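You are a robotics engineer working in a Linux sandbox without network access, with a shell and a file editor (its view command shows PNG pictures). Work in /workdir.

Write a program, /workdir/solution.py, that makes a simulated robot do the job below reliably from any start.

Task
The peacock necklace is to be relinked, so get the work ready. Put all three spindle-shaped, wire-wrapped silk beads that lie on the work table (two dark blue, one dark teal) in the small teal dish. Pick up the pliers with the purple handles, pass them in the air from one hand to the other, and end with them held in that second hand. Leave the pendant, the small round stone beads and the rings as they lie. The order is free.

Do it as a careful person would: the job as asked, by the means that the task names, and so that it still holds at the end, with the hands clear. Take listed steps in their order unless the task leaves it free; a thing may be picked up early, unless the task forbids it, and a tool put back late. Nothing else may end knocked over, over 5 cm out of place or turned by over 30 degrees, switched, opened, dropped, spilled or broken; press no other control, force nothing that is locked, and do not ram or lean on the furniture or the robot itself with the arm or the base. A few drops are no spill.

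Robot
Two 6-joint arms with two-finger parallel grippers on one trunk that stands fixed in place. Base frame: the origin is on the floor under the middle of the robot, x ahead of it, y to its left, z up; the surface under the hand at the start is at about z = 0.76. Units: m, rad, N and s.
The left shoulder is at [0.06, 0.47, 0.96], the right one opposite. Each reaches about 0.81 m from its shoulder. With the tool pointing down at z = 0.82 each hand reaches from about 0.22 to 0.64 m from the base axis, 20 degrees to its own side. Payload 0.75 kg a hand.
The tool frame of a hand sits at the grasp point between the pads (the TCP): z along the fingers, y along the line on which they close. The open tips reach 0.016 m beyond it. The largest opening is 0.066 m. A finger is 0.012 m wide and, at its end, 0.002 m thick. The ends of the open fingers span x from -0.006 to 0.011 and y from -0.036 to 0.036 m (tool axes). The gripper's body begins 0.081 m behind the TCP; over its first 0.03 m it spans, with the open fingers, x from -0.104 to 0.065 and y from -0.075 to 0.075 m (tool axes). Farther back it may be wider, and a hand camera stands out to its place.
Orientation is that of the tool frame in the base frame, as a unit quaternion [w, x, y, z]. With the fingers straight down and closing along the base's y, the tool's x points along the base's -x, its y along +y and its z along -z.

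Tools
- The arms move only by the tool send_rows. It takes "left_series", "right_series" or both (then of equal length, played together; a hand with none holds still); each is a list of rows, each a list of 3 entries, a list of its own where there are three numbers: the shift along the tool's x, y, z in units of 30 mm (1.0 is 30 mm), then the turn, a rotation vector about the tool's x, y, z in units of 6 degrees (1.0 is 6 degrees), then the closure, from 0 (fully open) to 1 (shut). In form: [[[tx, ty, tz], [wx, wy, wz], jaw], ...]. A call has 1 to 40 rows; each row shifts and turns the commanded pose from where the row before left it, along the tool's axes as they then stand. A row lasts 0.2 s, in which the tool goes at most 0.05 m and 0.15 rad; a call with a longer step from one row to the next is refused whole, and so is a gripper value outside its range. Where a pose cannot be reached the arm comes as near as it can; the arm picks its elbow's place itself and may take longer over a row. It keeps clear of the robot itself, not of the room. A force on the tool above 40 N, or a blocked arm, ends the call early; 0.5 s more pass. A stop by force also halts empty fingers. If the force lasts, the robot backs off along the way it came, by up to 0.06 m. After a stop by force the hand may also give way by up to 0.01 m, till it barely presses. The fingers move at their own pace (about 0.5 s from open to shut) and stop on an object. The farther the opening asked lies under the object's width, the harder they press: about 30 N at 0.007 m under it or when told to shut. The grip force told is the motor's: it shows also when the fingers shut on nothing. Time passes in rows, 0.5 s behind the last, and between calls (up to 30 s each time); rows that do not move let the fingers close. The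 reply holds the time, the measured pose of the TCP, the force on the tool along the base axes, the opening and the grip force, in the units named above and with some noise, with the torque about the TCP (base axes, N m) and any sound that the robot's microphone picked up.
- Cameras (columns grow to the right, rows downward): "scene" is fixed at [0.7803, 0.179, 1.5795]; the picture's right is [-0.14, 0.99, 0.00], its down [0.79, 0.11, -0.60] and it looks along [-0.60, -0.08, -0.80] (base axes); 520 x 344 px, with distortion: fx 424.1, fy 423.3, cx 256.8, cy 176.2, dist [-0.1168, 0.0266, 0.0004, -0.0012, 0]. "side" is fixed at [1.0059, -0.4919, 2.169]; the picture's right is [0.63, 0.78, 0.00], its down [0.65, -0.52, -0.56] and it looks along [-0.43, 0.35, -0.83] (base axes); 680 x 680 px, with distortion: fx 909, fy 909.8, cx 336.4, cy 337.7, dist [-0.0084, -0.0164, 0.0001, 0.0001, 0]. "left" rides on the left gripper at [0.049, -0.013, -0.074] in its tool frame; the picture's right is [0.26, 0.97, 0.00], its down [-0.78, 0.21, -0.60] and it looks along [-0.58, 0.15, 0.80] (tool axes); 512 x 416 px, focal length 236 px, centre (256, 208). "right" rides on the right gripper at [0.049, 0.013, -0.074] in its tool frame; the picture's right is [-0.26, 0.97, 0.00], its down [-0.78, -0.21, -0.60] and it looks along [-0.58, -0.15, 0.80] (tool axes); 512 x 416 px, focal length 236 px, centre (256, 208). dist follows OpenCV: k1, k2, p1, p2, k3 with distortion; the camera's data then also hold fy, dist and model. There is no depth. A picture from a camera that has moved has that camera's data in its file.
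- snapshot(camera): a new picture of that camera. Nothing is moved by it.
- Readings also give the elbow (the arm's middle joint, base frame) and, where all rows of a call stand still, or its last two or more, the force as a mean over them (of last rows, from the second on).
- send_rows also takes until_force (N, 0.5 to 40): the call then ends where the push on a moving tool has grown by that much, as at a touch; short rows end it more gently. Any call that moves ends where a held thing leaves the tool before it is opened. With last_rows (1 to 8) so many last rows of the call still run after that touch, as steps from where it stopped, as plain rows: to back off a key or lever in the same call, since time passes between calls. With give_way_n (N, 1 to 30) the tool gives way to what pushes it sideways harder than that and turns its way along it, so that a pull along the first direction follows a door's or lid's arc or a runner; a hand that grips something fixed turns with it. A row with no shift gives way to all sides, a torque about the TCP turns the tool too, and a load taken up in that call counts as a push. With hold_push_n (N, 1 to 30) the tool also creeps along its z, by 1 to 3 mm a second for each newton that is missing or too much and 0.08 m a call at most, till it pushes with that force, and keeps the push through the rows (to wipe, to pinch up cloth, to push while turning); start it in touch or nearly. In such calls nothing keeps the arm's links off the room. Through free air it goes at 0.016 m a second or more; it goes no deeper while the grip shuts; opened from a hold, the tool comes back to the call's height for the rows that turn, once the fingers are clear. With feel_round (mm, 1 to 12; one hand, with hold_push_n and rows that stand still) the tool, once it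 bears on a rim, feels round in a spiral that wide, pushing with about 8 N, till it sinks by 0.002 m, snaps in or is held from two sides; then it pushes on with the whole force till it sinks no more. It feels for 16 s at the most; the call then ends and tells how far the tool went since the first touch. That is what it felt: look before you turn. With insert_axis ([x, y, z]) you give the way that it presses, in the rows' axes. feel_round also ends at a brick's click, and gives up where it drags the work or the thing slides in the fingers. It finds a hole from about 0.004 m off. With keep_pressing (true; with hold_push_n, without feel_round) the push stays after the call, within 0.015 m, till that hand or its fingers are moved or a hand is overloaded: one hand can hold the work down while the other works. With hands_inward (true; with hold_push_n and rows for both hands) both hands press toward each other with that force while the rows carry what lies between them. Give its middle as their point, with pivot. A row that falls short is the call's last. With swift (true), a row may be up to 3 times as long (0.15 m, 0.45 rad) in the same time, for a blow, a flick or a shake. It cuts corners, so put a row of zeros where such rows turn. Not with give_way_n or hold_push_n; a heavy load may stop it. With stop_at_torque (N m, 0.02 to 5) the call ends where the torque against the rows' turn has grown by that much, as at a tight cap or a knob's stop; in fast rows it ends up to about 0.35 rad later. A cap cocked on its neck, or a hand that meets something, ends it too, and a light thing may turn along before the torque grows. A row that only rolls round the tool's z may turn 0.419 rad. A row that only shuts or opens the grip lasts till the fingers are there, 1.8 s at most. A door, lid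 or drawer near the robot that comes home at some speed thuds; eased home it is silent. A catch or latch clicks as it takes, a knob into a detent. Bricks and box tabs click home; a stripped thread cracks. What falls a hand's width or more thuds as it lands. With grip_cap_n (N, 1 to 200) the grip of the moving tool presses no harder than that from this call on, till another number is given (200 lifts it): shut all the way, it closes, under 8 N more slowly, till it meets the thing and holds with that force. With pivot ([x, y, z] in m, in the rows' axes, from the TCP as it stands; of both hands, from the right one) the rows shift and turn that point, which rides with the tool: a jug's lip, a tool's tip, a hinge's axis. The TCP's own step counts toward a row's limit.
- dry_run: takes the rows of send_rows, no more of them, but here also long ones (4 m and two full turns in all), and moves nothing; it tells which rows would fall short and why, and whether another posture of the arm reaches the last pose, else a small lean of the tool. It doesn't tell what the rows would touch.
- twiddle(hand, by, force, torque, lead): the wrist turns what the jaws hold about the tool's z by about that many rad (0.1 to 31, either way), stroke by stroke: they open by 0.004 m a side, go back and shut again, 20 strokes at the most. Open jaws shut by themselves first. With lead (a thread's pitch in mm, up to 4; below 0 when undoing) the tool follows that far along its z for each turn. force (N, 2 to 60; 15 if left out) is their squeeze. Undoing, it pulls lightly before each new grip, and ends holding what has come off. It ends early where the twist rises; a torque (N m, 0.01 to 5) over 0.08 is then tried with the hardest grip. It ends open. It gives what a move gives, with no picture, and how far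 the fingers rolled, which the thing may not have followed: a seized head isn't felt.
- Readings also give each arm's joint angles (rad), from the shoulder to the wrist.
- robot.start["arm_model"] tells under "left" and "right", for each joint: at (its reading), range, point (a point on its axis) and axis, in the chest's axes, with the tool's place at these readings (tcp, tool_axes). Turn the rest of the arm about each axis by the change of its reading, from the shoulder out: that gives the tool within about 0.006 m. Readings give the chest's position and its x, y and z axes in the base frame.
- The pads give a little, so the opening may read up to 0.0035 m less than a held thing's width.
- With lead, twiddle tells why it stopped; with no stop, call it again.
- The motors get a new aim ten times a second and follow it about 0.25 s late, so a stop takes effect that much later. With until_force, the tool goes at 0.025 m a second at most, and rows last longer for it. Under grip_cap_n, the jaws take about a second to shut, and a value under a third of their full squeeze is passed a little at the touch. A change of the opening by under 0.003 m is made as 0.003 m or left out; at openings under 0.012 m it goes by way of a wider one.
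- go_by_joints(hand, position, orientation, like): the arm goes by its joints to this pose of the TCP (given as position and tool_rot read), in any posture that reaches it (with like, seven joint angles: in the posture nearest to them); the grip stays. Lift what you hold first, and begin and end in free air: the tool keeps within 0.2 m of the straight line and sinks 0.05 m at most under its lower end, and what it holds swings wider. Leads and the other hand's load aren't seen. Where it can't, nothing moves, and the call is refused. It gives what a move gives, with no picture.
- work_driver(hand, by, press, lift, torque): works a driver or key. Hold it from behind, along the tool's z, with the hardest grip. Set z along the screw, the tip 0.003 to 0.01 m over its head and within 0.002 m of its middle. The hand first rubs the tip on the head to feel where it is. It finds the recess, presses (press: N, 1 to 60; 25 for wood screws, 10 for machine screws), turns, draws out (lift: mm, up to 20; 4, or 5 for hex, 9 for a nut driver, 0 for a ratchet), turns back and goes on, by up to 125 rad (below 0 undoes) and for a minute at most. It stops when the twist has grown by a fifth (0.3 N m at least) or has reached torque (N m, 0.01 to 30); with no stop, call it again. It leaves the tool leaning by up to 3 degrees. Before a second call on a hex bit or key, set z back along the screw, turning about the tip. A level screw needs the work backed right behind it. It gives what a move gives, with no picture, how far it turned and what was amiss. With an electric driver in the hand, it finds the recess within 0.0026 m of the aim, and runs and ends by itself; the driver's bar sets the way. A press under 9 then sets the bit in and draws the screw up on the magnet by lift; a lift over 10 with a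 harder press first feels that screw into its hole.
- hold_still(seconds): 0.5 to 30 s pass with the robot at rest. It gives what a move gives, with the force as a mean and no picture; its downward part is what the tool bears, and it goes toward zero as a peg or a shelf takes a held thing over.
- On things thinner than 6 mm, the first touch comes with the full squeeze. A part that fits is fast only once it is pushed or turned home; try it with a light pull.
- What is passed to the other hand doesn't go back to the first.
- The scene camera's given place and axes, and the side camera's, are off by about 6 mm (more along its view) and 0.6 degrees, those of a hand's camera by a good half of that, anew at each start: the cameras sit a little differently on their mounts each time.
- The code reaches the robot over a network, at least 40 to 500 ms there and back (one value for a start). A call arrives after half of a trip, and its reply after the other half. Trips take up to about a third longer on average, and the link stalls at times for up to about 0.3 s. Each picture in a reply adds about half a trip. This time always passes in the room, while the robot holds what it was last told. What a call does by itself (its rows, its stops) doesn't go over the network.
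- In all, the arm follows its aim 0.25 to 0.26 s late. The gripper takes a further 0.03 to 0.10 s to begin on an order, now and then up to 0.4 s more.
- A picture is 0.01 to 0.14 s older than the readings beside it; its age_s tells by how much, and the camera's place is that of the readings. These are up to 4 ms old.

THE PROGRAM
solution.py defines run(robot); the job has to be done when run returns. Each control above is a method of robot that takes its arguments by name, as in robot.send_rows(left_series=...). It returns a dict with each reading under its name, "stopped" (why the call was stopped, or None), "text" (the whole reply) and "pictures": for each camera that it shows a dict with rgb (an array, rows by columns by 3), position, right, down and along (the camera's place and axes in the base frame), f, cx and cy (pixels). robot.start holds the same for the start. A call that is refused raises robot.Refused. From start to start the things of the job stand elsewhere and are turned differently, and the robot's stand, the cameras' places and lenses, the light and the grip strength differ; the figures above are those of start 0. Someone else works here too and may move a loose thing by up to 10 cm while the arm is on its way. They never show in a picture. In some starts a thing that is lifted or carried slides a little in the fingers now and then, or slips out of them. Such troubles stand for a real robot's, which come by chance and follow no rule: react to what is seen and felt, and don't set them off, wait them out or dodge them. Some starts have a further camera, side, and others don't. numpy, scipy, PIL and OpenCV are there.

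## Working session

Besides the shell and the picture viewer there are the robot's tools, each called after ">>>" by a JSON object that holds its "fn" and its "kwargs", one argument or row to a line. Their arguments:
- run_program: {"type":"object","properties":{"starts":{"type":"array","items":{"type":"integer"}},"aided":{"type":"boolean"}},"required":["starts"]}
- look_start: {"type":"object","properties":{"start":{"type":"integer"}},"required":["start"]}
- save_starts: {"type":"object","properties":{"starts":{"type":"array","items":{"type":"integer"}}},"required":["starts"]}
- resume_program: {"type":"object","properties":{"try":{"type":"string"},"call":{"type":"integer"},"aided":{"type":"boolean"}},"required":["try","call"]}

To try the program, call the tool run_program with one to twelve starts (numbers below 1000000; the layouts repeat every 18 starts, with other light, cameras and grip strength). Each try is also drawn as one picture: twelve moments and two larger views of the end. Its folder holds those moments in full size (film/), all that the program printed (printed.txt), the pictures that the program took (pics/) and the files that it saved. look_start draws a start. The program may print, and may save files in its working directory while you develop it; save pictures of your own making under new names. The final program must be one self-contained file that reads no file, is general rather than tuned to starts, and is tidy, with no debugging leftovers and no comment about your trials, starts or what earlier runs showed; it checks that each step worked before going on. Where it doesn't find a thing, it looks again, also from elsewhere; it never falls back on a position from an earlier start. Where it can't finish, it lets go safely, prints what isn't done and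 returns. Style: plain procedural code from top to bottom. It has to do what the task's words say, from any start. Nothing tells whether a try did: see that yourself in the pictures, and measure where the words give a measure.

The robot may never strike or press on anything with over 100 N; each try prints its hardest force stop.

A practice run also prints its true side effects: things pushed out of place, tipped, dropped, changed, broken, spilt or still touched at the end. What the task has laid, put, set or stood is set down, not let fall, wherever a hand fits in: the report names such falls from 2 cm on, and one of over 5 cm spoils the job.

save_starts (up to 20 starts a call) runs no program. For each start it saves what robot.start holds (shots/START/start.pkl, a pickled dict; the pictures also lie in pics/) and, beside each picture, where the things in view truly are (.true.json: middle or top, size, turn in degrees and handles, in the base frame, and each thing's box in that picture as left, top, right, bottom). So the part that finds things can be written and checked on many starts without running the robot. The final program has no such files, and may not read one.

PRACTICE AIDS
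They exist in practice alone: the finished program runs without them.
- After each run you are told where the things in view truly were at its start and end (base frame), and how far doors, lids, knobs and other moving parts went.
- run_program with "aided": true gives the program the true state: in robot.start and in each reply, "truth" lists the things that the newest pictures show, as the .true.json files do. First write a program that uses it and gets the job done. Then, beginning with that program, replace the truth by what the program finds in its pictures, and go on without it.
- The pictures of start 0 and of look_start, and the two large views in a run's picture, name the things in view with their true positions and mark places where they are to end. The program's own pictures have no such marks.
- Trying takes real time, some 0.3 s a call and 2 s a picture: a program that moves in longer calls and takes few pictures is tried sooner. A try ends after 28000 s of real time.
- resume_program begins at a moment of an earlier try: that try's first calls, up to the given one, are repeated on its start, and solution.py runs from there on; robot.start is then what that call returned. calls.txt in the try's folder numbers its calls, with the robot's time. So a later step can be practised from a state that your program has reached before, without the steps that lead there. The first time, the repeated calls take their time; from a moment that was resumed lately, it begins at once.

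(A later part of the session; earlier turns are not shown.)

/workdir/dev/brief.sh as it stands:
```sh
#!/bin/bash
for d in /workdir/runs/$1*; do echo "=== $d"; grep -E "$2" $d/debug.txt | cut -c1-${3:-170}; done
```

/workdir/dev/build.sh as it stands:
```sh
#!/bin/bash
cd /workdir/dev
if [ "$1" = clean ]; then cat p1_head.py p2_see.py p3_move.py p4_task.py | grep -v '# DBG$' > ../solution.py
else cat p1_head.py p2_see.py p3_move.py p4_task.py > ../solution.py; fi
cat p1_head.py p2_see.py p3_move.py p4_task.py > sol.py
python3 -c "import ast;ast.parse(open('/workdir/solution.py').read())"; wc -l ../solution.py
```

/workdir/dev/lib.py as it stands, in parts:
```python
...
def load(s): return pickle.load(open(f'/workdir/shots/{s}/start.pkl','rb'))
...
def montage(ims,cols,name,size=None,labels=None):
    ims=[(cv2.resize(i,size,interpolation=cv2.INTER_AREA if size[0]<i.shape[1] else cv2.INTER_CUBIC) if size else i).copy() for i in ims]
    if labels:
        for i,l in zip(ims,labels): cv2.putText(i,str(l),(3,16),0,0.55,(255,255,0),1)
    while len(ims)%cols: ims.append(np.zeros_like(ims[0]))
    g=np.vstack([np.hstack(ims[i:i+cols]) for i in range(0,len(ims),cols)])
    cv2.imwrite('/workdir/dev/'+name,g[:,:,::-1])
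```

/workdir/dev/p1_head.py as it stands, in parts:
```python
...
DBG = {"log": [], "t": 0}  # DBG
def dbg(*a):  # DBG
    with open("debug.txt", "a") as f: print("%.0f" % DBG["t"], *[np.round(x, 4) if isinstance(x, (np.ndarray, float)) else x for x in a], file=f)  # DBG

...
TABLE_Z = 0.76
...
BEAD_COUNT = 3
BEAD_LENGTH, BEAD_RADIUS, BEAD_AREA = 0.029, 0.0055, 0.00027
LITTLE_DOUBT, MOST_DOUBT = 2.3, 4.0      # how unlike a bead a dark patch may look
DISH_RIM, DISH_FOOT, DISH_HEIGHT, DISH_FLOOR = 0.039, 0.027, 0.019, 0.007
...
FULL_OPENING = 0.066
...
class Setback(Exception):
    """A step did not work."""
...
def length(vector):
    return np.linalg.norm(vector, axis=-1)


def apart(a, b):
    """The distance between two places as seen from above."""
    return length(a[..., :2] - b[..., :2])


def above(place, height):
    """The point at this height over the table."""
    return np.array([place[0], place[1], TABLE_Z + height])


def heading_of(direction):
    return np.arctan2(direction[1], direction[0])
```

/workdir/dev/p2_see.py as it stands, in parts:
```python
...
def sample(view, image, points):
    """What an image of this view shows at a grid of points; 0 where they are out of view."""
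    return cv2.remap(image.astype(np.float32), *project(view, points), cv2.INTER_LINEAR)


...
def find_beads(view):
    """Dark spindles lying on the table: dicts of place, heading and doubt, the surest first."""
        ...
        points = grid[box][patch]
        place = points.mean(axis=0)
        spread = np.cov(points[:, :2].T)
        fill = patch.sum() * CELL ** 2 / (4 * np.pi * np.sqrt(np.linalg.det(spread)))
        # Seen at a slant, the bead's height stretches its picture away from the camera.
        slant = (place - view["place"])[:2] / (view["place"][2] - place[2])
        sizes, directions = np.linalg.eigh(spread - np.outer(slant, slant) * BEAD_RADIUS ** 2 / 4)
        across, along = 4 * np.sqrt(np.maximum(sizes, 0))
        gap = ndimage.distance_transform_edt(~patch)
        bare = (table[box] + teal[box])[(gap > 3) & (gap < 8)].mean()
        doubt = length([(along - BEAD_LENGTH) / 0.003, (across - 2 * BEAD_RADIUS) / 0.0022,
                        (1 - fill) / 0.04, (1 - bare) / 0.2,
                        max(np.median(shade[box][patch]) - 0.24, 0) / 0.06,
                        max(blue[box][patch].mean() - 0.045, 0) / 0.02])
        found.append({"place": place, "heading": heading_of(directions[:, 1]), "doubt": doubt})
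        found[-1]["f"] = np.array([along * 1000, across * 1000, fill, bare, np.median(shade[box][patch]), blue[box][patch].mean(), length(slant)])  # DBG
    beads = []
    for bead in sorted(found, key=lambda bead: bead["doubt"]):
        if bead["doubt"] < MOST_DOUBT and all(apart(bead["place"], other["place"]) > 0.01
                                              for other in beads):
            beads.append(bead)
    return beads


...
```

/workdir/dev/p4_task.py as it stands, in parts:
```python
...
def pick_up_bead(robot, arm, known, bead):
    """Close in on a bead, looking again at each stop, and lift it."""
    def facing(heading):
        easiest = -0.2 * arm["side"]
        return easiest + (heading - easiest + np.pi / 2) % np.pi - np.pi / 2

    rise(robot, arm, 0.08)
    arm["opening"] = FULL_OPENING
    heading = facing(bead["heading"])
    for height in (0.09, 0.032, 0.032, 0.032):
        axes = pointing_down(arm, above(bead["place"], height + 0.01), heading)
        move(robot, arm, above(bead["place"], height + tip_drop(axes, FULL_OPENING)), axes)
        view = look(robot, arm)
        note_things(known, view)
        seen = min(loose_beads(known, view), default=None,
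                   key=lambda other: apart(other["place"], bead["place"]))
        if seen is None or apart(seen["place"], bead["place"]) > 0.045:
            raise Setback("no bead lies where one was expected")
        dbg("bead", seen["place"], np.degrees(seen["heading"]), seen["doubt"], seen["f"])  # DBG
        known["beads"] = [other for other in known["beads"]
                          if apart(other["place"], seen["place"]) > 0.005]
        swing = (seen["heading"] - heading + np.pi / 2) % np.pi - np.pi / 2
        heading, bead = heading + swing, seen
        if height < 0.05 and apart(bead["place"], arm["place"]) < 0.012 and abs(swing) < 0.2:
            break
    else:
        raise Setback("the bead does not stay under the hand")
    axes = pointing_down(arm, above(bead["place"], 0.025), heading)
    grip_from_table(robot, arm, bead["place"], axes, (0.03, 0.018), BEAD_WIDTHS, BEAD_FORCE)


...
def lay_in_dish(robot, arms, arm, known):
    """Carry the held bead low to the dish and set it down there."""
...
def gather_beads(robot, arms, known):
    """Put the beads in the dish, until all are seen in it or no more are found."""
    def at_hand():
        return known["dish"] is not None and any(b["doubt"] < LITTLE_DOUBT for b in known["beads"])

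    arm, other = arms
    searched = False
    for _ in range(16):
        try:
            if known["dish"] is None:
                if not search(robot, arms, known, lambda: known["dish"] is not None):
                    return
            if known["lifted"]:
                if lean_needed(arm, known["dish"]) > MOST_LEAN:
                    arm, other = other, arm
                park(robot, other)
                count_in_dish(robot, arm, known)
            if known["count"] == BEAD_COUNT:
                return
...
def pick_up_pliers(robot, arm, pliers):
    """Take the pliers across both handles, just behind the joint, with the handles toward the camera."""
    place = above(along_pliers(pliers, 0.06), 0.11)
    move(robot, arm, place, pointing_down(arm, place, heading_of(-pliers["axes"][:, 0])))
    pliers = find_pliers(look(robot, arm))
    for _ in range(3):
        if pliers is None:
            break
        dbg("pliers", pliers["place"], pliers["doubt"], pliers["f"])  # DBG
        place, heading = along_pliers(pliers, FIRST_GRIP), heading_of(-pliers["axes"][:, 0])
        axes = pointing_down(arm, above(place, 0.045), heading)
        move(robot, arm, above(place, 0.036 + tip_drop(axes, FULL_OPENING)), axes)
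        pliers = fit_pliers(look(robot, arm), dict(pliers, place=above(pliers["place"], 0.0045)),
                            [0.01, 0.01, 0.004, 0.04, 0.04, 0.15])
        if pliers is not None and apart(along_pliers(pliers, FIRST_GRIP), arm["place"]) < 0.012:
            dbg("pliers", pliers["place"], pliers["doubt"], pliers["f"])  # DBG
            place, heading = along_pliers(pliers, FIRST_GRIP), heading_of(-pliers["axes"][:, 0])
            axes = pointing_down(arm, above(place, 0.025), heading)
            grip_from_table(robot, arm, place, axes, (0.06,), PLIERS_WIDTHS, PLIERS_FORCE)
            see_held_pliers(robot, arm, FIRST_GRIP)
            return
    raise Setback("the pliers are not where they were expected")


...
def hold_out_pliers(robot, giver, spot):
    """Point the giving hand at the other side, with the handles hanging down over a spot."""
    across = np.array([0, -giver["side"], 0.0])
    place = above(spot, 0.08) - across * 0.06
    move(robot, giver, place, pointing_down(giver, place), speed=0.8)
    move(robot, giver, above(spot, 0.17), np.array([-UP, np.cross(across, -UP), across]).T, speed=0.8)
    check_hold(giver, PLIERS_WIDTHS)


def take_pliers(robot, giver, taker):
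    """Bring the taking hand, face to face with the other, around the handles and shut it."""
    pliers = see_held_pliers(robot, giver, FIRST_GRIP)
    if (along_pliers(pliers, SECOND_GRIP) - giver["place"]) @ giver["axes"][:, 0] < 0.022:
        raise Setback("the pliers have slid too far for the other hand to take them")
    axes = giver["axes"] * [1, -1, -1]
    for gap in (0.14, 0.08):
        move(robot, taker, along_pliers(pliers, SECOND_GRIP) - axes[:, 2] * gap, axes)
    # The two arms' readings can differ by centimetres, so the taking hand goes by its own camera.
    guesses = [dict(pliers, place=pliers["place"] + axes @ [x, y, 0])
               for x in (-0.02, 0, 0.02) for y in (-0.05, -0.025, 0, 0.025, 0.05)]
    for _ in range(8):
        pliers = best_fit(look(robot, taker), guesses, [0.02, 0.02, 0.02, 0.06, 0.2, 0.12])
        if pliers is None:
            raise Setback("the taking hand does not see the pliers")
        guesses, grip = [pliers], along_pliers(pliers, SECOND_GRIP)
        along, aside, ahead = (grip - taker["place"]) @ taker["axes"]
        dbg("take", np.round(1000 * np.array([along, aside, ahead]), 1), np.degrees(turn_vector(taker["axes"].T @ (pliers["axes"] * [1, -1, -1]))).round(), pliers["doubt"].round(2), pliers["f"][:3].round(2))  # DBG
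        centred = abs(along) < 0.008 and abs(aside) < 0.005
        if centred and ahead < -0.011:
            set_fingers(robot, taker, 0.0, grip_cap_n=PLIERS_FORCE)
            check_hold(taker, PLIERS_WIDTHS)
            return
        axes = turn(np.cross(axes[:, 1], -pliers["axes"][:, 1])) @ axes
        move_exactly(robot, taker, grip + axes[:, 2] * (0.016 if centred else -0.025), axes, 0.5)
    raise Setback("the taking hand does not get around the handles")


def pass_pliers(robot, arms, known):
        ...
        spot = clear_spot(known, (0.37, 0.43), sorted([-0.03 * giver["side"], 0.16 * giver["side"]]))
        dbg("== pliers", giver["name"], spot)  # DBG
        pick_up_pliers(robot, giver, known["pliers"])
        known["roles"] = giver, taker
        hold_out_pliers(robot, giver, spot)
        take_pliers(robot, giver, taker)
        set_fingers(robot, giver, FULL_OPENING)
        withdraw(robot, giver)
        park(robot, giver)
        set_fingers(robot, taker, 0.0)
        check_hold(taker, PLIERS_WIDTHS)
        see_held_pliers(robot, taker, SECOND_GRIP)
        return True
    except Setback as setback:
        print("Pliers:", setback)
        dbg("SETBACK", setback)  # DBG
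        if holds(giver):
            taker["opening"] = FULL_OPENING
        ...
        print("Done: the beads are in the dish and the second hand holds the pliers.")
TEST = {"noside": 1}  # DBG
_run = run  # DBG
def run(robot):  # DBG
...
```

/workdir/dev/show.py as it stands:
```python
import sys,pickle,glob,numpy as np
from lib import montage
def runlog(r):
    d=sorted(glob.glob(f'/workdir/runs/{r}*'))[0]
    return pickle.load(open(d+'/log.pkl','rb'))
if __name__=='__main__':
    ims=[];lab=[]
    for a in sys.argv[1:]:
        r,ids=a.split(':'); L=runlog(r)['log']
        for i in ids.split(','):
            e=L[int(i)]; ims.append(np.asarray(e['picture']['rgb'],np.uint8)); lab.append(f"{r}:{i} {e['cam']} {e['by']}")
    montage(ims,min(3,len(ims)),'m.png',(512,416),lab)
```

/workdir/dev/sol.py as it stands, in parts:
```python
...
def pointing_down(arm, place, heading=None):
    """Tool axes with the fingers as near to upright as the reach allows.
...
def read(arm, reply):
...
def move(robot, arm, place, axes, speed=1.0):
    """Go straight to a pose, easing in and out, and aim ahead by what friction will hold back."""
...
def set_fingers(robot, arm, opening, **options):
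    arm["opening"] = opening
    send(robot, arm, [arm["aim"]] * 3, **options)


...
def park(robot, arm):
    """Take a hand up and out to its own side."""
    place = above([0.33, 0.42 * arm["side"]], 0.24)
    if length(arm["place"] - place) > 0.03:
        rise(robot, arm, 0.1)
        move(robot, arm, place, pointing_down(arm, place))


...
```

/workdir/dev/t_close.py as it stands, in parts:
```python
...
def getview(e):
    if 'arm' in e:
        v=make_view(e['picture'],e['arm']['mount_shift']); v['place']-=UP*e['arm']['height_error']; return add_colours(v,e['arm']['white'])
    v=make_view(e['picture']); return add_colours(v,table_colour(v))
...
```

View /workdir/dev/m.png

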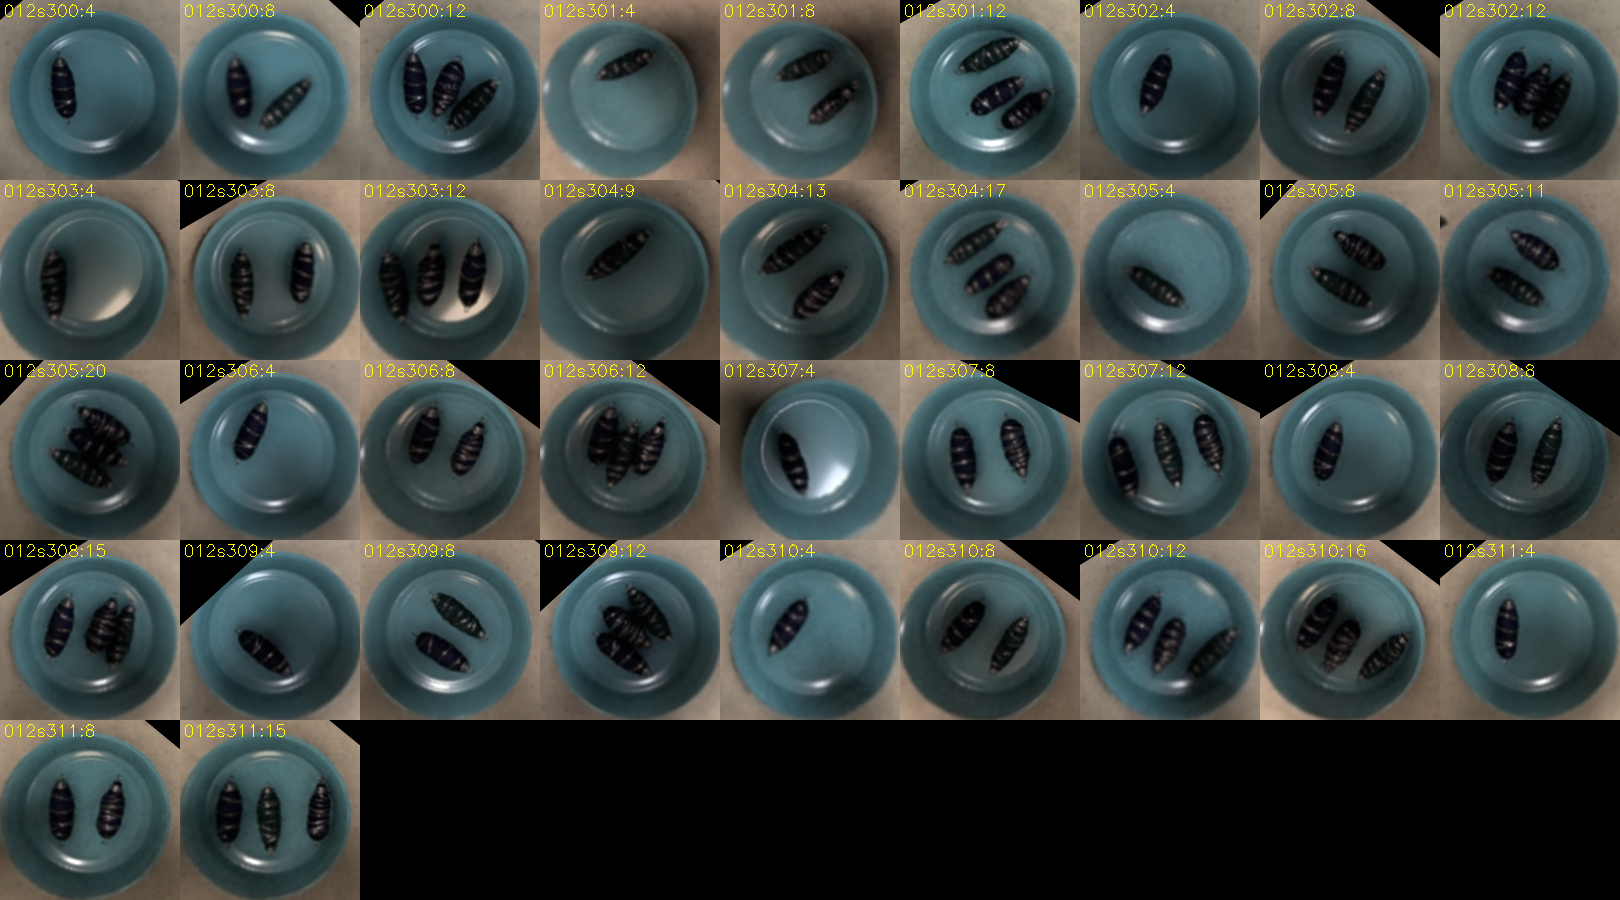

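```bash
cd /workdir/dev && ./brief.sh 012_start304 'known|SETBACK|== |look|bead ' 250 | head -24;  ./brief.sh 012_start305 'known|SETBACK|== |look|bead ' 250 | sed -n '2,3p;24,48p'; ./brief.sh 012_start310 'known|SETBACK|== |look|pliers ' 200 | tail -22 | head -16
```

```text
=== /workdir/runs/012_start304
0 known [ 0.4326 -0.0743  0.76  ] (array([0.319, 0.031, 0.762]), 0.2) [(array([ 0.519, -0.169]), 1.6), (array([ 0.325, -0.158]), 2.5), (array([0.424, 0.042]), 3.5), (array([0.475, 0.06 ]), 3.8), (array([ 0.407, -0.43 ]), 3.8), (array([ 0.537, -0.03 ]
0 == bead [ 0.5189 -0.1692  0.7655] 1.5677 right
11 look 1
11 known [ 0.4455 -0.0837  0.76  ] (array([0.319, 0.031, 0.762]), 0.2) [(array([ 0.325, -0.158]), 2.5), (array([ 0.582, -0.242]), 3.3), (array([0.424, 0.042]), 3.5), (array([0.475, 0.06 ]), 3.8), (array([ 0.407, -0.43 ]), 3.8), (array([ 0.537, -0.03 
11 SETBACK no bead lies where one was expected
17 look 2
17 known [ 0.4454 -0.0837  0.76  ] (array([0.319, 0.031, 0.762]), 0.2) [(array([ 0.325, -0.158]), 2.5), (array([ 0.582, -0.242]), 3.3), (array([0.424, 0.042]), 3.5), (array([0.475, 0.06 ]), 3.8), (array([ 0.407, -0.43 ]), 3.8), (array([ 0.537, -0.03 
24 known [ 0.4325 -0.0742  0.76  ] (array([0.318, 0.031, 0.762]), 0.17) [(array([ 0.325, -0.158]), 2.5), (array([0.424, 0.042]), 3.4), (array([ 0.42 , -0.382]), 3.6), (array([0.475, 0.06 ]), 3.8)]
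29 look 4
29 known [ 0.4325 -0.0742  0.76  ] (array([0.318, 0.031, 0.762]), 0.17) [(array([ 0.325, -0.158]), 2.5), (array([0.379, 0.506]), 3.3), (array([0.424, 0.042]), 3.4), (array([ 0.42 , -0.382]), 3.6), (array([0.475, 0.06 ]), 3.8), (array([0.233, 0.401]),
33 look 5
33 known [ 0.4325 -0.0742  0.76  ] (array([0.314, 0.019, 0.77 ]), 0.12) [(array([0.468, 0.054]), 0.4), (array([0.421, 0.034]), 0.7), (array([ 0.325, -0.158]), 2.5), (array([0.379, 0.506]), 3.3), (array([ 0.42 , -0.382]), 3.6), (array([0.233, 0.401]),
40 == bead [0.4676 0.0538 0.7655] 0.4417 left
46 look 6
46 known [ 0.4416 -0.0917  0.76  ] (array([0.314, 0.019, 0.77 ]), 0.12) [(array([0.483, 0.054]), 0.3), (array([0.431, 0.034]), 0.8), (array([ 0.325, -0.158]), 2.5), (array([0.379, 0.506]), 3.3), (array([ 0.42 , -0.382]), 3.6), (array([0.233, 0.401]),
46 bead [0.4833 0.0542 0.7655] 165.852 0.2871 [28.5105 10.7736  0.9915  0.9963  0.1678  0.0271  0.4385]
49 look 7
49 known [ 0.4416 -0.0917  0.76  ] (array([0.314, 0.019, 0.77 ]), 0.12) [(array([0.431, 0.034]), 0.8), (array([0.485, 0.058]), 1.1), (array([ 0.325, -0.158]), 2.5), (array([0.379, 0.506]), 3.3), (array([ 0.42 , -0.382]), 3.6), (array([0.233, 0.401]),
49 bead [0.4853 0.0577 0.7655] 165.3731 1.0508 [32.109  11.1847  0.9939  1.      0.1323  0.0224  0.5705]
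69 look 8
82 look 9
82 known [ 0.4392 -0.0831  0.76  ] (array([0.314, 0.019, 0.77 ]), 0.12) [(array([0.431, 0.034]), 0.8), (array([ 0.325, -0.179]), 2.4), (array([0.379, 0.506]), 3.3), (array([ 0.42 , -0.382]), 3.6), (array([0.233, 0.401]), 3.8), (array([0.224, 0.178]),
82 == bead [0.4305 0.0343 0.7655] 0.8158 left
0 known [0.3642 0.0558 0.76  ] (array([0.298, 0.18 , 0.764]), 0.1) [(array([0.442, 0.127]), 0.8), (array([ 0.348, -0.025]), 1.1)]
0 == bead [0.4419 0.1268 0.7655] 0.7514 left
114 look 9
114 known [0.3474 0.0488 0.76  ] (array([0.278, 0.179, 0.765]), 0.57) [(array([0.419, 0.03 ]), 2.8), (array([ 0.313, -0.063]), 3.4)]
114 SETBACK no bead lies where one was expected
119 look 10
119 known [0.3474 0.0488 0.76  ] (array([0.278, 0.179, 0.765]), 0.57) [(array([0.419, 0.03 ]), 2.8), (array([ 0.313, -0.063]), 3.4)]
124 look 11
124 known [0.3457 0.0423 0.76  ] (array([0.282, 0.173, 0.762]), 0.66) [(array([0.419, 0.03 ]), 2.8), (array([ 0.313, -0.063]), 3.4)]
131 known [0.3655 0.0554 0.76  ] (array([0.297, 0.179, 0.763]), 0.09) []
137 look 13
137 known [0.3493 0.0373 0.76  ] (array([0.281, 0.169, 0.763]), 0.2) []
142 look 14
142 known [0.3421 0.0394 0.76  ] (array([0.281, 0.173, 0.758]), 0.13) []
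146 look 15
146 known [0.3456 0.0394 0.76  ] (array([0.282, 0.174, 0.76 ]), 0.09) []
150 look 16
150 known [0.3476 0.042  0.76  ] (array([0.281, 0.175, 0.759]), 0.32) [(array([ 0.431, -0.137]), 0.9)]
157 == bead [ 0.4315 -0.1369  0.7655] 0.9319 right
162 look 17
162 known [0.3476 0.042  0.76  ] (array([0.281, 0.175, 0.759]), 0.32) [(array([ 0.436, -0.125]), 0.8)]
162 bead [ 0.4358 -0.1248  0.7655] -178.0574 0.8323 [29.0994 11.3898  0.9932  1.      0.1662  0.0609  0.2804]
165 look 18
165 known [0.3476 0.042  0.76  ] (array([0.281, 0.175, 0.759]), 0.32) [(array([ 0.435, -0.124]), 0.3)]
165 bead [ 0.4351 -0.1244  0.7655] -178.0746 0.2847 [29.6184 11.0817  0.9923  1.      0.0887  0.0349  0.4014]
191 look 19
202 look 20
188 look 12
188 known [ 0.4573 -0.0521  0.76  ] (array([0.363, 0.117, 0.764]), 0.09) []
196 known [ 0.4639 -0.0552  0.76  ] (array([0.362, 0.117, 0.763]), 0.1) [(array([ 0.574, -0.328]), 3.5)]
196 == pliers left [0.37  0.024 0.76 ]
204 look 14
204 pliers [0.3481 0.1167 0.7624] 0.1149 [ 0.9939  1.      1.      0.1149 -0.1188  0.0726 -0.6822 -0.0992  0.368  -0.397   0.3828]
207 look 15
207 SETBACK the pliers are not where they were expected
222 look 16
222 known [ 0.4506 -0.0473  0.76  ] (array([0.362, 0.117, 0.763]), 0.1) [(array([ 0.574, -0.328]), 3.5)]
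231 known [ 0.4639 -0.0551  0.76  ] (array([0.304, 0.202, 0.761]), 0.11) [(array([ 0.574, -0.329]), 3.8)]
231 == pliers left [0.378 0.079 0.76 ]
241 look 18
241 pliers [0.2901 0.2022 0.7618] 0.1033 [ 0.9933  1.      1.      0.1033 -0.1134  0.1604 -0.7644 -0.0431  0.2584 -0.7255  0.228 ]
244 look 19
244 pliers [0.2955 0.2062 0.7612] 0.2872 [ 1.      0.6944  0.8889  0.0789  0.6655  0.1708 -0.7284  0.2353 -0.1328  0.0232  0.8975]
```

```bash
cd /workdir/dev && cat > t_doubt.py <<'EOF'
import sys,glob,os,re,json
from t_close import *
np.set_printoptions(legacy='1.25',linewidth=200,suppress=True)
picks=[]
for pat in sys.argv[1:]:
  for d in sorted(glob.glob(f'/workdir/runs/{pat}*')):
    cur=[]
    for l in open(d+'/debug.txt'):
        if '== bead' in l: cur=[]
        elif re.match(r'\d+ bead ',l): cur.append(round([float(x) for x in re.findall(r'-?\d+\.?\d*',l)][5],1))
        elif ' felt ' in l and cur: picks.append((min(cur),cur,os.path.basename(d))); cur=[]
print(len(picks)); print(sorted(picks)[::-1][:12]); print(sorted(picks,key=lambda p:-max(p[1]))[:10])
EOF
python3 t_doubt.py 011 012; cat t_close.py | head -20; ls ../runs/012_start304; grep -E '^[0-9]+ bead ' ../runs/01[12]*/debug.txt | awk '{for(i=1;i<=NF;i++) if($i ~ /^\[?[0-9]+\.[0-9]+$/){} ; print}' | python3 -c "
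import sys,re
for l in sys.stdin:
    n=[float(x) for x in re.findall(r'-?\d+\.?\d*',l.split(':',1)[1])]
    if n[5]>2.0: print(l.strip()[8:])"
```

```text
60
[(1.4, [1.4, 3.2], '012_start308'), (1.2, [1.2, 1.4], '012_start309'), (1.1, [1.4, 1.1], '011_start201'), (1.1, [1.1, 2.4], '011_start206'), (1.0, [1.0, 2.6], '012_start305'), (1.0, [1.0, 1.7], '011_start200'), (0.9, [0.9, 2.9], '011_start200'), (0.9, [0.9, 1.8], '012_start308'), (0.9, [0.9, 1.1], '012_start306'), (0.8, [2.3, 0.8], '011_start205'), (0.8, [2.0, 0.8], '012_start301'), (0.8, [0.8, 2.7], '011_start12')]
[(1.4, [1.4, 3.2], '012_start308'), (0.9, [0.9, 2.9], '011_start200'), (0.7, [0.7, 2.8], '012_start310'), (0.8, [0.8, 2.7], '011_start12'), (0.6, [2.6, 0.6], '011_start205'), (1.0, [1.0, 2.6], '012_start305'), (1.1, [1.1, 2.4], '011_start206'), (0.5, [0.5, 2.3], '011_start202'), (0.8, [2.3, 0.8], '011_start205'), (0.8, [0.8, 2.2], '012_start300')]
import sys,numpy as np,cv2
from show import runlog
from lib import montage
import sol
from sol import *
def getview(e):
    if 'arm' in e:
        v=make_view(e['picture'],e['arm']['mount_shift']); v['place']-=UP*e['arm']['height_error']; return add_colours(v,e['arm']['white'])
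    v=make_view(e['picture']); return add_colours(v,table_colour(v))
if __name__=='__main__':
    L=runlog('005')['log']; ims=[]
    for i in (2,3,6):
        v=getview(L[i]); print(L[i]['arm']['white'],L[i]['arm']['mount_shift'])
        light=sample(v,v['light'],table_map(BEAD_RADIUS))
        around = np.clip(cv2.dilate(cv2.blur(light, (7, 7)), np.ones((25, 25))), 0.55, 1.1)
        r=(light/around)[200:290,310:400]
        print(np.round(r[43,20:65],2))
        ims.append(cv2.applyColorMap(np.clip(r*400,0,255).astype(np.uint8),cv2.COLORMAP_JET)[:,:,::-1])
    montage(ims,3,'m.png',(400,400))
calls.txt
debug.txt
film
film.png
log.pkl
pics
printed.txt
solution.py
011_start12/debug.txt:110 bead [0.2865 0.028  0.7655] 109.1523 2.6617 [24.2637 15.0616  0.9755  0.8203  0.142   0.006   0.445 ]
011_start200/debug.txt:17 bead [ 0.313  -0.0865  0.7655] 78.2136 2.897 [24.4487 12.977   0.9218  0.7579  0.1218  0.0135  0.4229]
011_start202/debug.txt:78 bead [0.3129 0.0272 0.7655] 59.1774 2.2608 [22.9691 12.7511  0.9741  0.9747  0.1658  0.0344  0.4195]
011_start205/debug.txt:63 bead [ 0.33   -0.1227  0.7655] 72.2982 2.6072 [27.7546 16.205   0.9626  0.9222  0.0944 -0.0002  0.2979]
011_start205/debug.txt:114 bead [0.3853 0.1197 0.7655] 136.8396 2.2936 [22.7983 12.6444  0.974   0.9871  0.2197  0.0459  0.3325]
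011_start206/debug.txt:18 bead [ 0.2706 -0.0008  0.7655] 96.7397 2.436 [28.3258 16.2003  0.9899  0.9037  0.1549 -0.006   0.3981]
012_start300/debug.txt:110 bead [0.2855 0.0314 0.7655] 104.2683 2.2114 [28.705  15.6849  0.9813  0.9284  0.1517  0.0105  0.3876]
012_start301/debug.txt:101 bead [ 0.3004 -0.1013  0.7655] 78.264 2.0475 [26.3311 13.5827  0.9432  0.9838  0.0775  0.0083  0.2801]
012_start305/debug.txt:66 bead [ 0.3265 -0.0318  0.7655] 98.729 2.5696 [23.8808 13.9869  0.9689  0.777   0.1075  0.0046  0.4194]
012_start308/debug.txt:145 bead [ 0.3122 -0.0862  0.7655] 82.5856 3.184 [23.5164 15.12    0.9522  0.7272  0.1552  0.0138  0.4344]
012_start310/debug.txt:142 bead [0.3128 0.0295 0.7655] 66.6855 2.7785 [25.4793 15.6043  0.944   0.9947  0.2005  0.0293  0.4402]
```

```bash
cd /workdir/dev && cat > t_false.py <<'EOF'
import sys,glob,os,re,json
from t_close import *
from multiprocessing import Pool
np.set_printoptions(legacy='1.25',linewidth=200,suppress=True)
nums=lambda s:[float(x) for x in re.findall(r'-?\d+\.?\d*',s)]
def one(d):
    r=os.path.basename(d); T=open(d+'/debug.txt').read().splitlines(); out=[]
    true=np.array([nums(l)[1:3] for l in T if re.match(r'\d+ (bead|dish) \[',l)])
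    for i,e in enumerate(runlog(r)['log']):
        if 'arm' not in e or e['by'] in ('see_held_pliers','take_pliers'): continue
        v=getview(e)
        for b in find_beads(v):
            if apart(true,b['place']).min()>0.05 and apart(b['place'],v['place'])<1.3*(v['place'][2]-TABLE_Z):
                off=0.0005*np.moveaxis(np.mgrid[-70:70,-70:70,:1][...,0],0,-1)
                im=sample(v,v['rgb']*150/e['arm']['white'].mean(),b['place']+off).clip(0,255).astype(np.uint8)
                out.append((round(b['doubt'],1),r.replace('_start','s')+f':{i}',b['place'][:2].round(2).tolist(),im))
    return out
if __name__=='__main__':
    ds=[d for pat in sys.argv[1:] for d in sorted(glob.glob(f'/workdir/runs/{pat}*'))]
    res=sorted(sum(Pool(4).map(one,ds),[]),key=lambda x:x[0])
    print(len(res),[r[:3] for r in res[:12]])
    montage([r[3] for r in res[:33]],11,'m.png',None,[f'{r[0]} {r[1][4:]}' for r in res[:33]])
EOF
python3 t_false.py 009 010 011 012
```

```text
101 [(1.3, '009s11:6', [0.43, -0.04]), (1.5, '011s205:31', [0.71, -0.27]), (1.6, '011s205:32', [0.71, -0.27]), (2.1, '012s305:1', [0.61, 0.09]), (2.3, '009s11:16', [0.59, 0.0]), (2.4, '010s16:7', [0.39, -0.14]), (2.5, '009s7:2', [0.71, 0.17]), (2.5, '011s203:7', [0.49, 0.26]), (2.6, '012s304:15', [0.39, -0.13]), (2.7, '011s205:17', [0.46, 0.25]), (2.7, '012s301:14', [0.29, 0.17]), (2.7, '012s308:14', [0.53, -0.01])]
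```

View /workdir/dev/m.png

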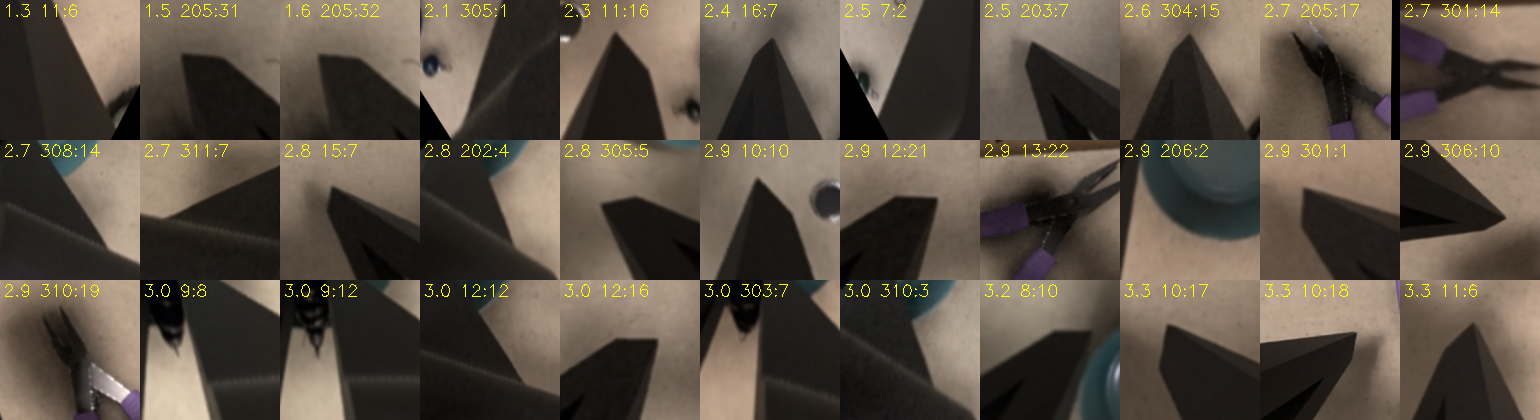

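```bash
cd /workdir/dev && python3 - <<'EOF'
s=open('p2_see.py').read()
old=s[s.index("        gap = ndimage.distance_transform_edt(~patch)"):s.index("                        max(np.median(shade[box][patch])")]
new='''        around = abs(ndimage.distance_transform_edt(~patch) - 5.5) < 2.5
        bare = (table[box] + teal[box])[around].mean()
        joined = np.mean(light[box][around] < 1.4 * np.median(light[box][patch]))
        doubt = length([(along - BEAD_LENGTH) / 0.003, (across - 2 * BEAD_RADIUS) / 0.0022,
                        (1 - fill) / 0.04, (1 - bare) / 0.25, joined / 0.07,
'''
s=s.replace(old,new).replace("fill, bare, np.median","fill, bare, joined, np.median")
open('p2_see.py','w').write(s)
EOF
./build.sh; python3 t_false.py 009 010 011 012
cat > t_true.py <<'EOF'
import sys,glob,os,re,json
from t_close import *
from multiprocessing import Pool
np.set_printoptions(legacy='1.25',linewidth=200,suppress=True,precision=2)
nums=lambda s:[float(x) for x in re.findall(r'-?\d+\.?\d*',s)]
def one(d):
    r=os.path.basename(d); L=runlog(r)['log']; out=[]
    for l in open(d+'/debug.txt'):
        if re.match(r'\d+ look',l): i=int(nums(l)[1])
        if re.match(r'\d+ bead \[',l):
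            p=np.array(nums(l)[1:4]); e=L[i]; v=getview(e)
            bs=[b for b in find_beads(v) if apart(b['place'],p)<0.01]
            off=0.0004*np.moveaxis(np.mgrid[-70:70,-70:70,:1][...,0],0,-1)
            im=sample(v,v['rgb']*200/e['arm']['white'].mean(),p+off).clip(0,255).astype(np.uint8)
            out.append((round(bs[0]['doubt'],1) if bs else 9,r.replace('_start','s')+f':{i}',bs[0]['f'] if bs else None,im))
    return out
if __name__=='__main__':
    ds=[d for pat in sys.argv[1:] for d in sorted(glob.glob(f'/workdir/runs/{pat}*'))]
    res=sorted(sum(Pool(4).map(one,ds),[]),key=lambda x:-x[0])
    print(len(res)); [print(*r[:3]) for r in res[:11]]
    montage([r[3] for r in res[:22]],11,'m2.png',None,[f'{r[0]} {r[1][4:]}' for r in res[:22]])
EOF
python3 t_true.py 009 010 011 012
```

```text
965 ../solution.py
18 [(1.5, '011s205:31', [0.71, -0.27]), (1.6, '011s205:32', [0.71, -0.27]), (2.5, '010s13:22', [0.28, 0.18]), (2.6, '011s205:17', [0.46, 0.25]), (2.8, '012s310:19', [0.29, 0.2]), (3.1, '009s8:17', [0.25, 0.14]), (3.2, '010s12:17', [0.31, 0.26]), (3.3, '011s200:3', [0.29, -0.0]), (3.3, '011s206:16', [0.25, 0.13]), (3.4, '011s203:12', [0.52, -0.02]), (3.4, '012s311:10', [0.23, 0.41]), (3.5, '009s4:16', [0.39, 0.2])]
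194
3.2 009s8:12 [26.59 17.66  0.97  0.92  0.    0.16  0.    0.43]
3.1 009s10:8 [23.08 15.54  0.96  0.86  0.02  0.09  0.    0.42]
3.1 012s308:13 [23.52 15.12  0.95  0.73  0.03  0.16  0.01  0.43]
2.8 009s4:7 [22.43 14.02  0.96  0.96  0.01  0.15  0.03  0.4 ]
2.8 011s200:3 [24.45 12.98  0.92  0.76  0.02  0.12  0.01  0.42]
2.8 012s310:10 [25.48 15.6   0.94  0.99  0.    0.2   0.03  0.44]
2.6 011s12:11 [24.26 15.06  0.98  0.82  0.01  0.14  0.01  0.45]
2.6 011s205:6 [27.75 16.21  0.96  0.92  0.    0.09 -0.    0.3 ]
2.5 012s305:6 [23.88 13.99  0.97  0.78  0.01  0.11  0.    0.42]
2.4 011s206:3 [28.33 16.2   0.99  0.9   0.    0.15 -0.01  0.4 ]
2.3 009s8:11 [28.01 15.71  0.98  0.96  0.    0.13 -0.    0.41]
```

View /workdir/dev/m2.png

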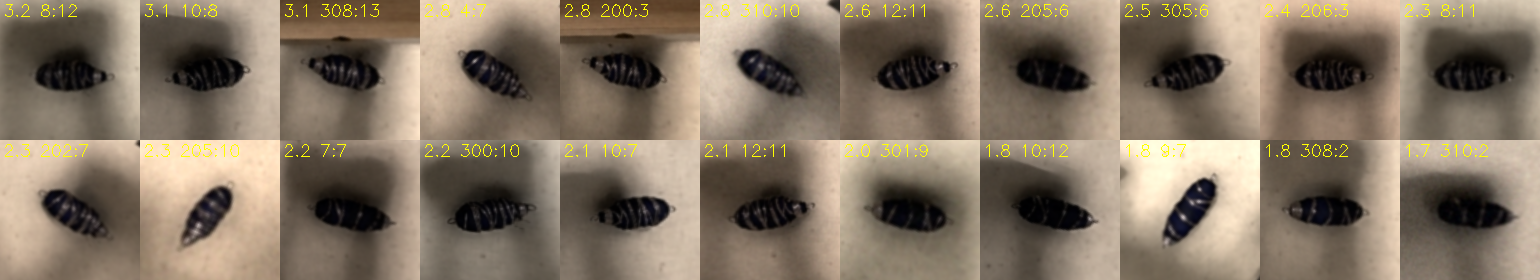

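```bash
cd /workdir/dev && cat > t_feat.py <<'EOF'
import sys,glob,os,re,json,pickle,inspect
from t_close import *
from multiprocessing import Pool
nums=lambda s:[float(x) for x in re.findall(r'-?\d+\.?\d*',s)]
src=inspect.getsource(sol.find_beads); src=src[:src.index("    beads = []")].replace("find_beads","all_cands")+"    return found\n"
exec(src,sol.__dict__)
def one(d):
    r=os.path.basename(d); L=runlog(r)['log']; T=open(d+'/debug.txt').read().splitlines()
    true=np.array([nums(l)[1:3] for l in T if re.match(r'\d+ (bead|dish) \[',l)])
    at={}; picks=[]; cur=[]
    for l in T:
        if re.match(r'\d+ look',l): i=int(nums(l)[1])
        if '== bead' in l: cur=[]
        if re.match(r'\d+ bead \[',l): at[i]=np.array(nums(l)[1:4]); cur.append(i)
        if ' felt ' in l and cur: picks.append(cur); cur=[]
    tr={};fa=[];ftr=[];ffa=[]
    for i,e in enumerate(L):
        if e['by'] in ('see_held_pliers','take_pliers'): continue
        v=getview(e); C=sol.all_cands(v)
        if i in at: tr[i]=np.array([c['f'] for c in C if apart(c['place'],at[i])<0.008])
        F=[(r,i,c['place'],c['f']) for c in C if apart(true,c['place']).min()>0.05 and apart(c['place'],v['place'])<1.3*(v['place'][2]-TABLE_Z)]
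        if 'arm' in e: fa+=F
        elif e['t']==0:
            ffa+=F
            for p in picks: ftr.append(np.array([c['f'] for c in C if apart(c['place'],at[p[-1]])<0.04]).reshape(-1,8))
    return [[tr[i] for i in p] for p in picks],fa,ftr,ffa
if __name__=='__main__':
    ds=[d for pat in sys.argv[1:] for d in sorted(glob.glob(f'/workdir/runs/{pat}*'))]
    R=Pool(4).map(one,ds)
    pickle.dump([sum([r[k] for r in R],[]) for k in range(4)],open('feat.pkl','wb'))
EOF
python3 t_feat.py 009 010 011 012
cat > t_feat2.py <<'EOF'
import pickle,numpy as np
np.set_printoptions(legacy='1.25',linewidth=200,suppress=True,precision=2)
picks,fa,ftr,ffa=pickle.load(open('feat.pkl','rb'))
FA=np.array([f[3] for f in fa]); FF=np.array([f[3] for f in ffa])
def doubt(f,L,sl,W,sw,sf,sb,sj):
    f=f.reshape(-1,8)
    return np.sqrt(((f[:,0]-L)/sl)**2+((f[:,1]-W)/sw)**2+((1-f[:,2])/sf)**2+((1-f[:,3])/sb)**2+(f[:,4]/sj)**2+(np.maximum(f[:,5]-.24,0)/.06)**2+(np.maximum(f[:,6]-.045,0)/.02)**2)
for P in [(29,3,11,2.2,.04,.25,.07),(28,3.5,11.5,2.5,.04,.25,.07),(28,4,12,2.5,.04,.25,.05),(28,4,12,3,.04,.25,.05),(28,4,11.5,3,.04,.3,.04),(28,4,12,2.5,.05,.3,.04)]:
    best=np.sort([min(doubt(f,*P).min(initial=9) for f in p) for p in picks])[::-1][:4]
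    worst=np.sort([max(doubt(f,*P).min(initial=9) for f in p) for p in picks])[::-1][:4]
    ft=np.array([doubt(f,*P).min(initial=9) for f in ftr])
    print(P,'best',best,'worst',worst,'false',np.sort(doubt(FA,*P))[:8],'| fixed true<2,4',(ft<2).mean().round(2),(ft<4).mean().round(2),'false<2,4',(doubt(FF,*P)<2).sum(),(doubt(FF,*P)<4).sum())
d=doubt(FA,*P)
for k in np.argsort(d)[:8]: print(fa[k][:2],fa[k][2],fa[k][3])
EOF
python3 t_feat2.py
```

```text
(29, 3, 11, 2.2, 0.04, 0.25, 0.07) best [1.35 1.35 1.34 1.18] worst [3.24 3.11 3.06 2.81] false [1.53 1.64 1.65 1.67 1.88 2.01 2.53 2.59] | fixed true<2,4 0.92 0.99 false<2,4 1 9
(28, 3.5, 11.5, 2.5, 0.04, 0.25, 0.07) best [1.39 1.33 1.17 0.9 ] worst [2.58 2.57 2.49 2.41] false [1.63 1.68 1.75 1.75 1.95 2.06 2.32 2.59] | fixed true<2,4 0.96 0.99 false<2,4 1 42
(28, 4, 12, 2.5, 0.04, 0.25, 0.05) best [1.38 1.3  1.04 0.87] worst [2.42 2.41 2.33 2.19] false [1.69 1.72 1.74 1.87 1.94 1.96 2.29 2.5 ] | fixed true<2,4 0.95 0.99 false<2,4 1 49
(28, 4, 12, 3, 0.04, 0.25, 0.05) best [1.38 1.3  1.   0.85] worst [2.4  2.32 2.09 1.96] false [1.64 1.71 1.72 1.75 1.87 1.96 2.27 2.5 ] | fixed true<2,4 0.97 0.99 false<2,4 1 54
(28, 4, 11.5, 3, 0.04, 0.3, 0.04) best [1.37 1.31 1.09 0.85] worst [2.38 2.38 2.24 2.11] false [1.59 1.68 1.69 1.76 1.85 1.95 2.07 2.45] | fixed true<2,4 0.97 1.0 false<2,4 1 58
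(28, 4, 12, 2.5, 0.05, 0.3, 0.04) best [1.38 1.3  0.91 0.86] worst [2.29 2.27 2.11 2.05] false [1.45 1.49 1.49 1.65 1.73 1.97 1.98 2.13] | fixed true<2,4 0.95 0.99 false<2,4 1 66
('011_start205', 31) [ 0.71 -0.27  0.77] [29.87 10.2   0.94  1.    0.    0.21 -0.02  0.91]
('011_start205', 32) [ 0.71 -0.27  0.77] [30.98 10.82  0.94  1.    0.    0.23 -0.01  0.91]
('011_start205', 31) [ 0.71 -0.27  0.77] [31.48 11.01  0.94  1.    0.    0.21 -0.02  0.91]
('011_start205', 32) [ 0.71 -0.27  0.77] [32.45 11.32  0.94  1.    0.    0.24 -0.01  0.91]
('011_start205', 31) [ 0.71 -0.27  0.77] [32.85 11.55  0.94  1.    0.    0.21 -0.02  0.91]
('010_start13', 22) [0.28 0.18 0.77] [26.54 13.12  0.96  0.51  0.02  0.13 -0.01  0.53]
('011_start205', 32) [ 0.71 -0.27  0.77] [28.17  8.23  0.97  0.96  0.04  0.23 -0.01  0.92]
('011_start205', 17) [0.46 0.25 0.77] [32.55 12.46  0.92  0.75  0.01  0.1  -0.01  0.18]
```

```bash
cd /workdir/dev && python3 - <<'EOF'
s=open('p1_head.py').read()
s=s.replace("BEAD_LENGTH, BEAD_RADIUS, BEAD_AREA = 0.029, 0.0055, 0.00027","BEAD_LENGTH, BEAD_RADIUS, BEAD_AREA = 0.028, 0.0057, 0.00027")
s=s.replace("LITTLE_DOUBT, MOST_DOUBT = 2.3, 4.0 ","LITTLE_DOUBT, MOST_DOUBT = 2.2, 3.5 ")
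open('p1_head.py','w').write(s)
s=open('p2_see.py').read()
s=s.replace("(along - BEAD_LENGTH) / 0.003, (across - 2 * BEAD_RADIUS) / 0.0022","(along - BEAD_LENGTH) / 0.0035, (across - 2 * BEAD_RADIUS) / 0.0025")
s=s.replace("(1 - bare) / 0.25, joined / 0.07","(1 - bare) / 0.22, joined / 0.06")
open('p2_see.py','w').write(s)
s=open('p4_task.py').read()
s=s.replace('''    heading = facing(bead["heading"])
    for height in (0.09, 0.032, 0.032, 0.032):
''','''    heading, sure = facing(bead["heading"]), False
    for height in (0.09, 0.032, 0.04, 0.065, 0.045, 0.032):
''')
s=s.replace('''        heading, bead = heading + swing, seen
        if height < 0.05 and apart(bead["place"], arm["place"]) < 0.012 and abs(swing) < 0.2:
            break
    else:
        raise Setback("the bead does not stay under the hand")
''','''        heading, bead, sure = heading + swing, seen, sure or seen["doubt"] < LITTLE_DOUBT
        if sure and height < 0.05 and apart(bead["place"], arm["place"]) < 0.012 and abs(swing) < 0.2:
            break
    else:
        raise Setback("no sure bead lies under the hand")
''')
s=s.replace('''            searched = False
            lay_in_dish(''','''            searched = False
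            if TEST.get("bead", 0) > 0:  # DBG
                way = above(arm["place"], 0) - known["dish"]; p = above(known["dish"] + way / length(way) * RNG.uniform(0.036, 0.06), 0.04)  # DBG
                move(robot, arm, p, pointing_down(arm, p, heading_of(-arm["axes"][:, 0]))); drop(robot, arm, "bead")  # DBG
            lay_in_dish(''')
s=s.replace('''        take_pliers(robot, giver, taker)
''','''        drop(robot, giver, "giver")  # DBG
        take_pliers(robot, giver, taker)
''')
s=s.replace('''        park(robot, giver)
''','''        drop(robot, taker, "taker")  # DBG
        park(robot, giver)
''')
s=s.replace('''    move(robot, giver, above(spot, 0.17)''','''    drop(robot, giver, "early")  # DBG
    move(robot, giver, above(spot, 0.17)''')
s=s.replace('''TEST = {"noside": 1}  # DBG
''','''TEST = {"bead": 2, "early": 1, "giver": 1, "taker": 1}  # DBG
RNG = np.random.default_rng()  # DBG
def drop(robot, arm, key):  # DBG
    if TEST.get(key, 0) > 0:  # DBG
        TEST[key] -= 1; dbg("DROP", key); set_fingers(robot, arm, FULL_OPENING); set_fingers(robot, arm, 0.0); raise Setback("TEST drop " + key)  # DBG
''')
open('p4_task.py','w').write(s)
EOF
./build.sh
```

```text
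975 ../solution.py
```

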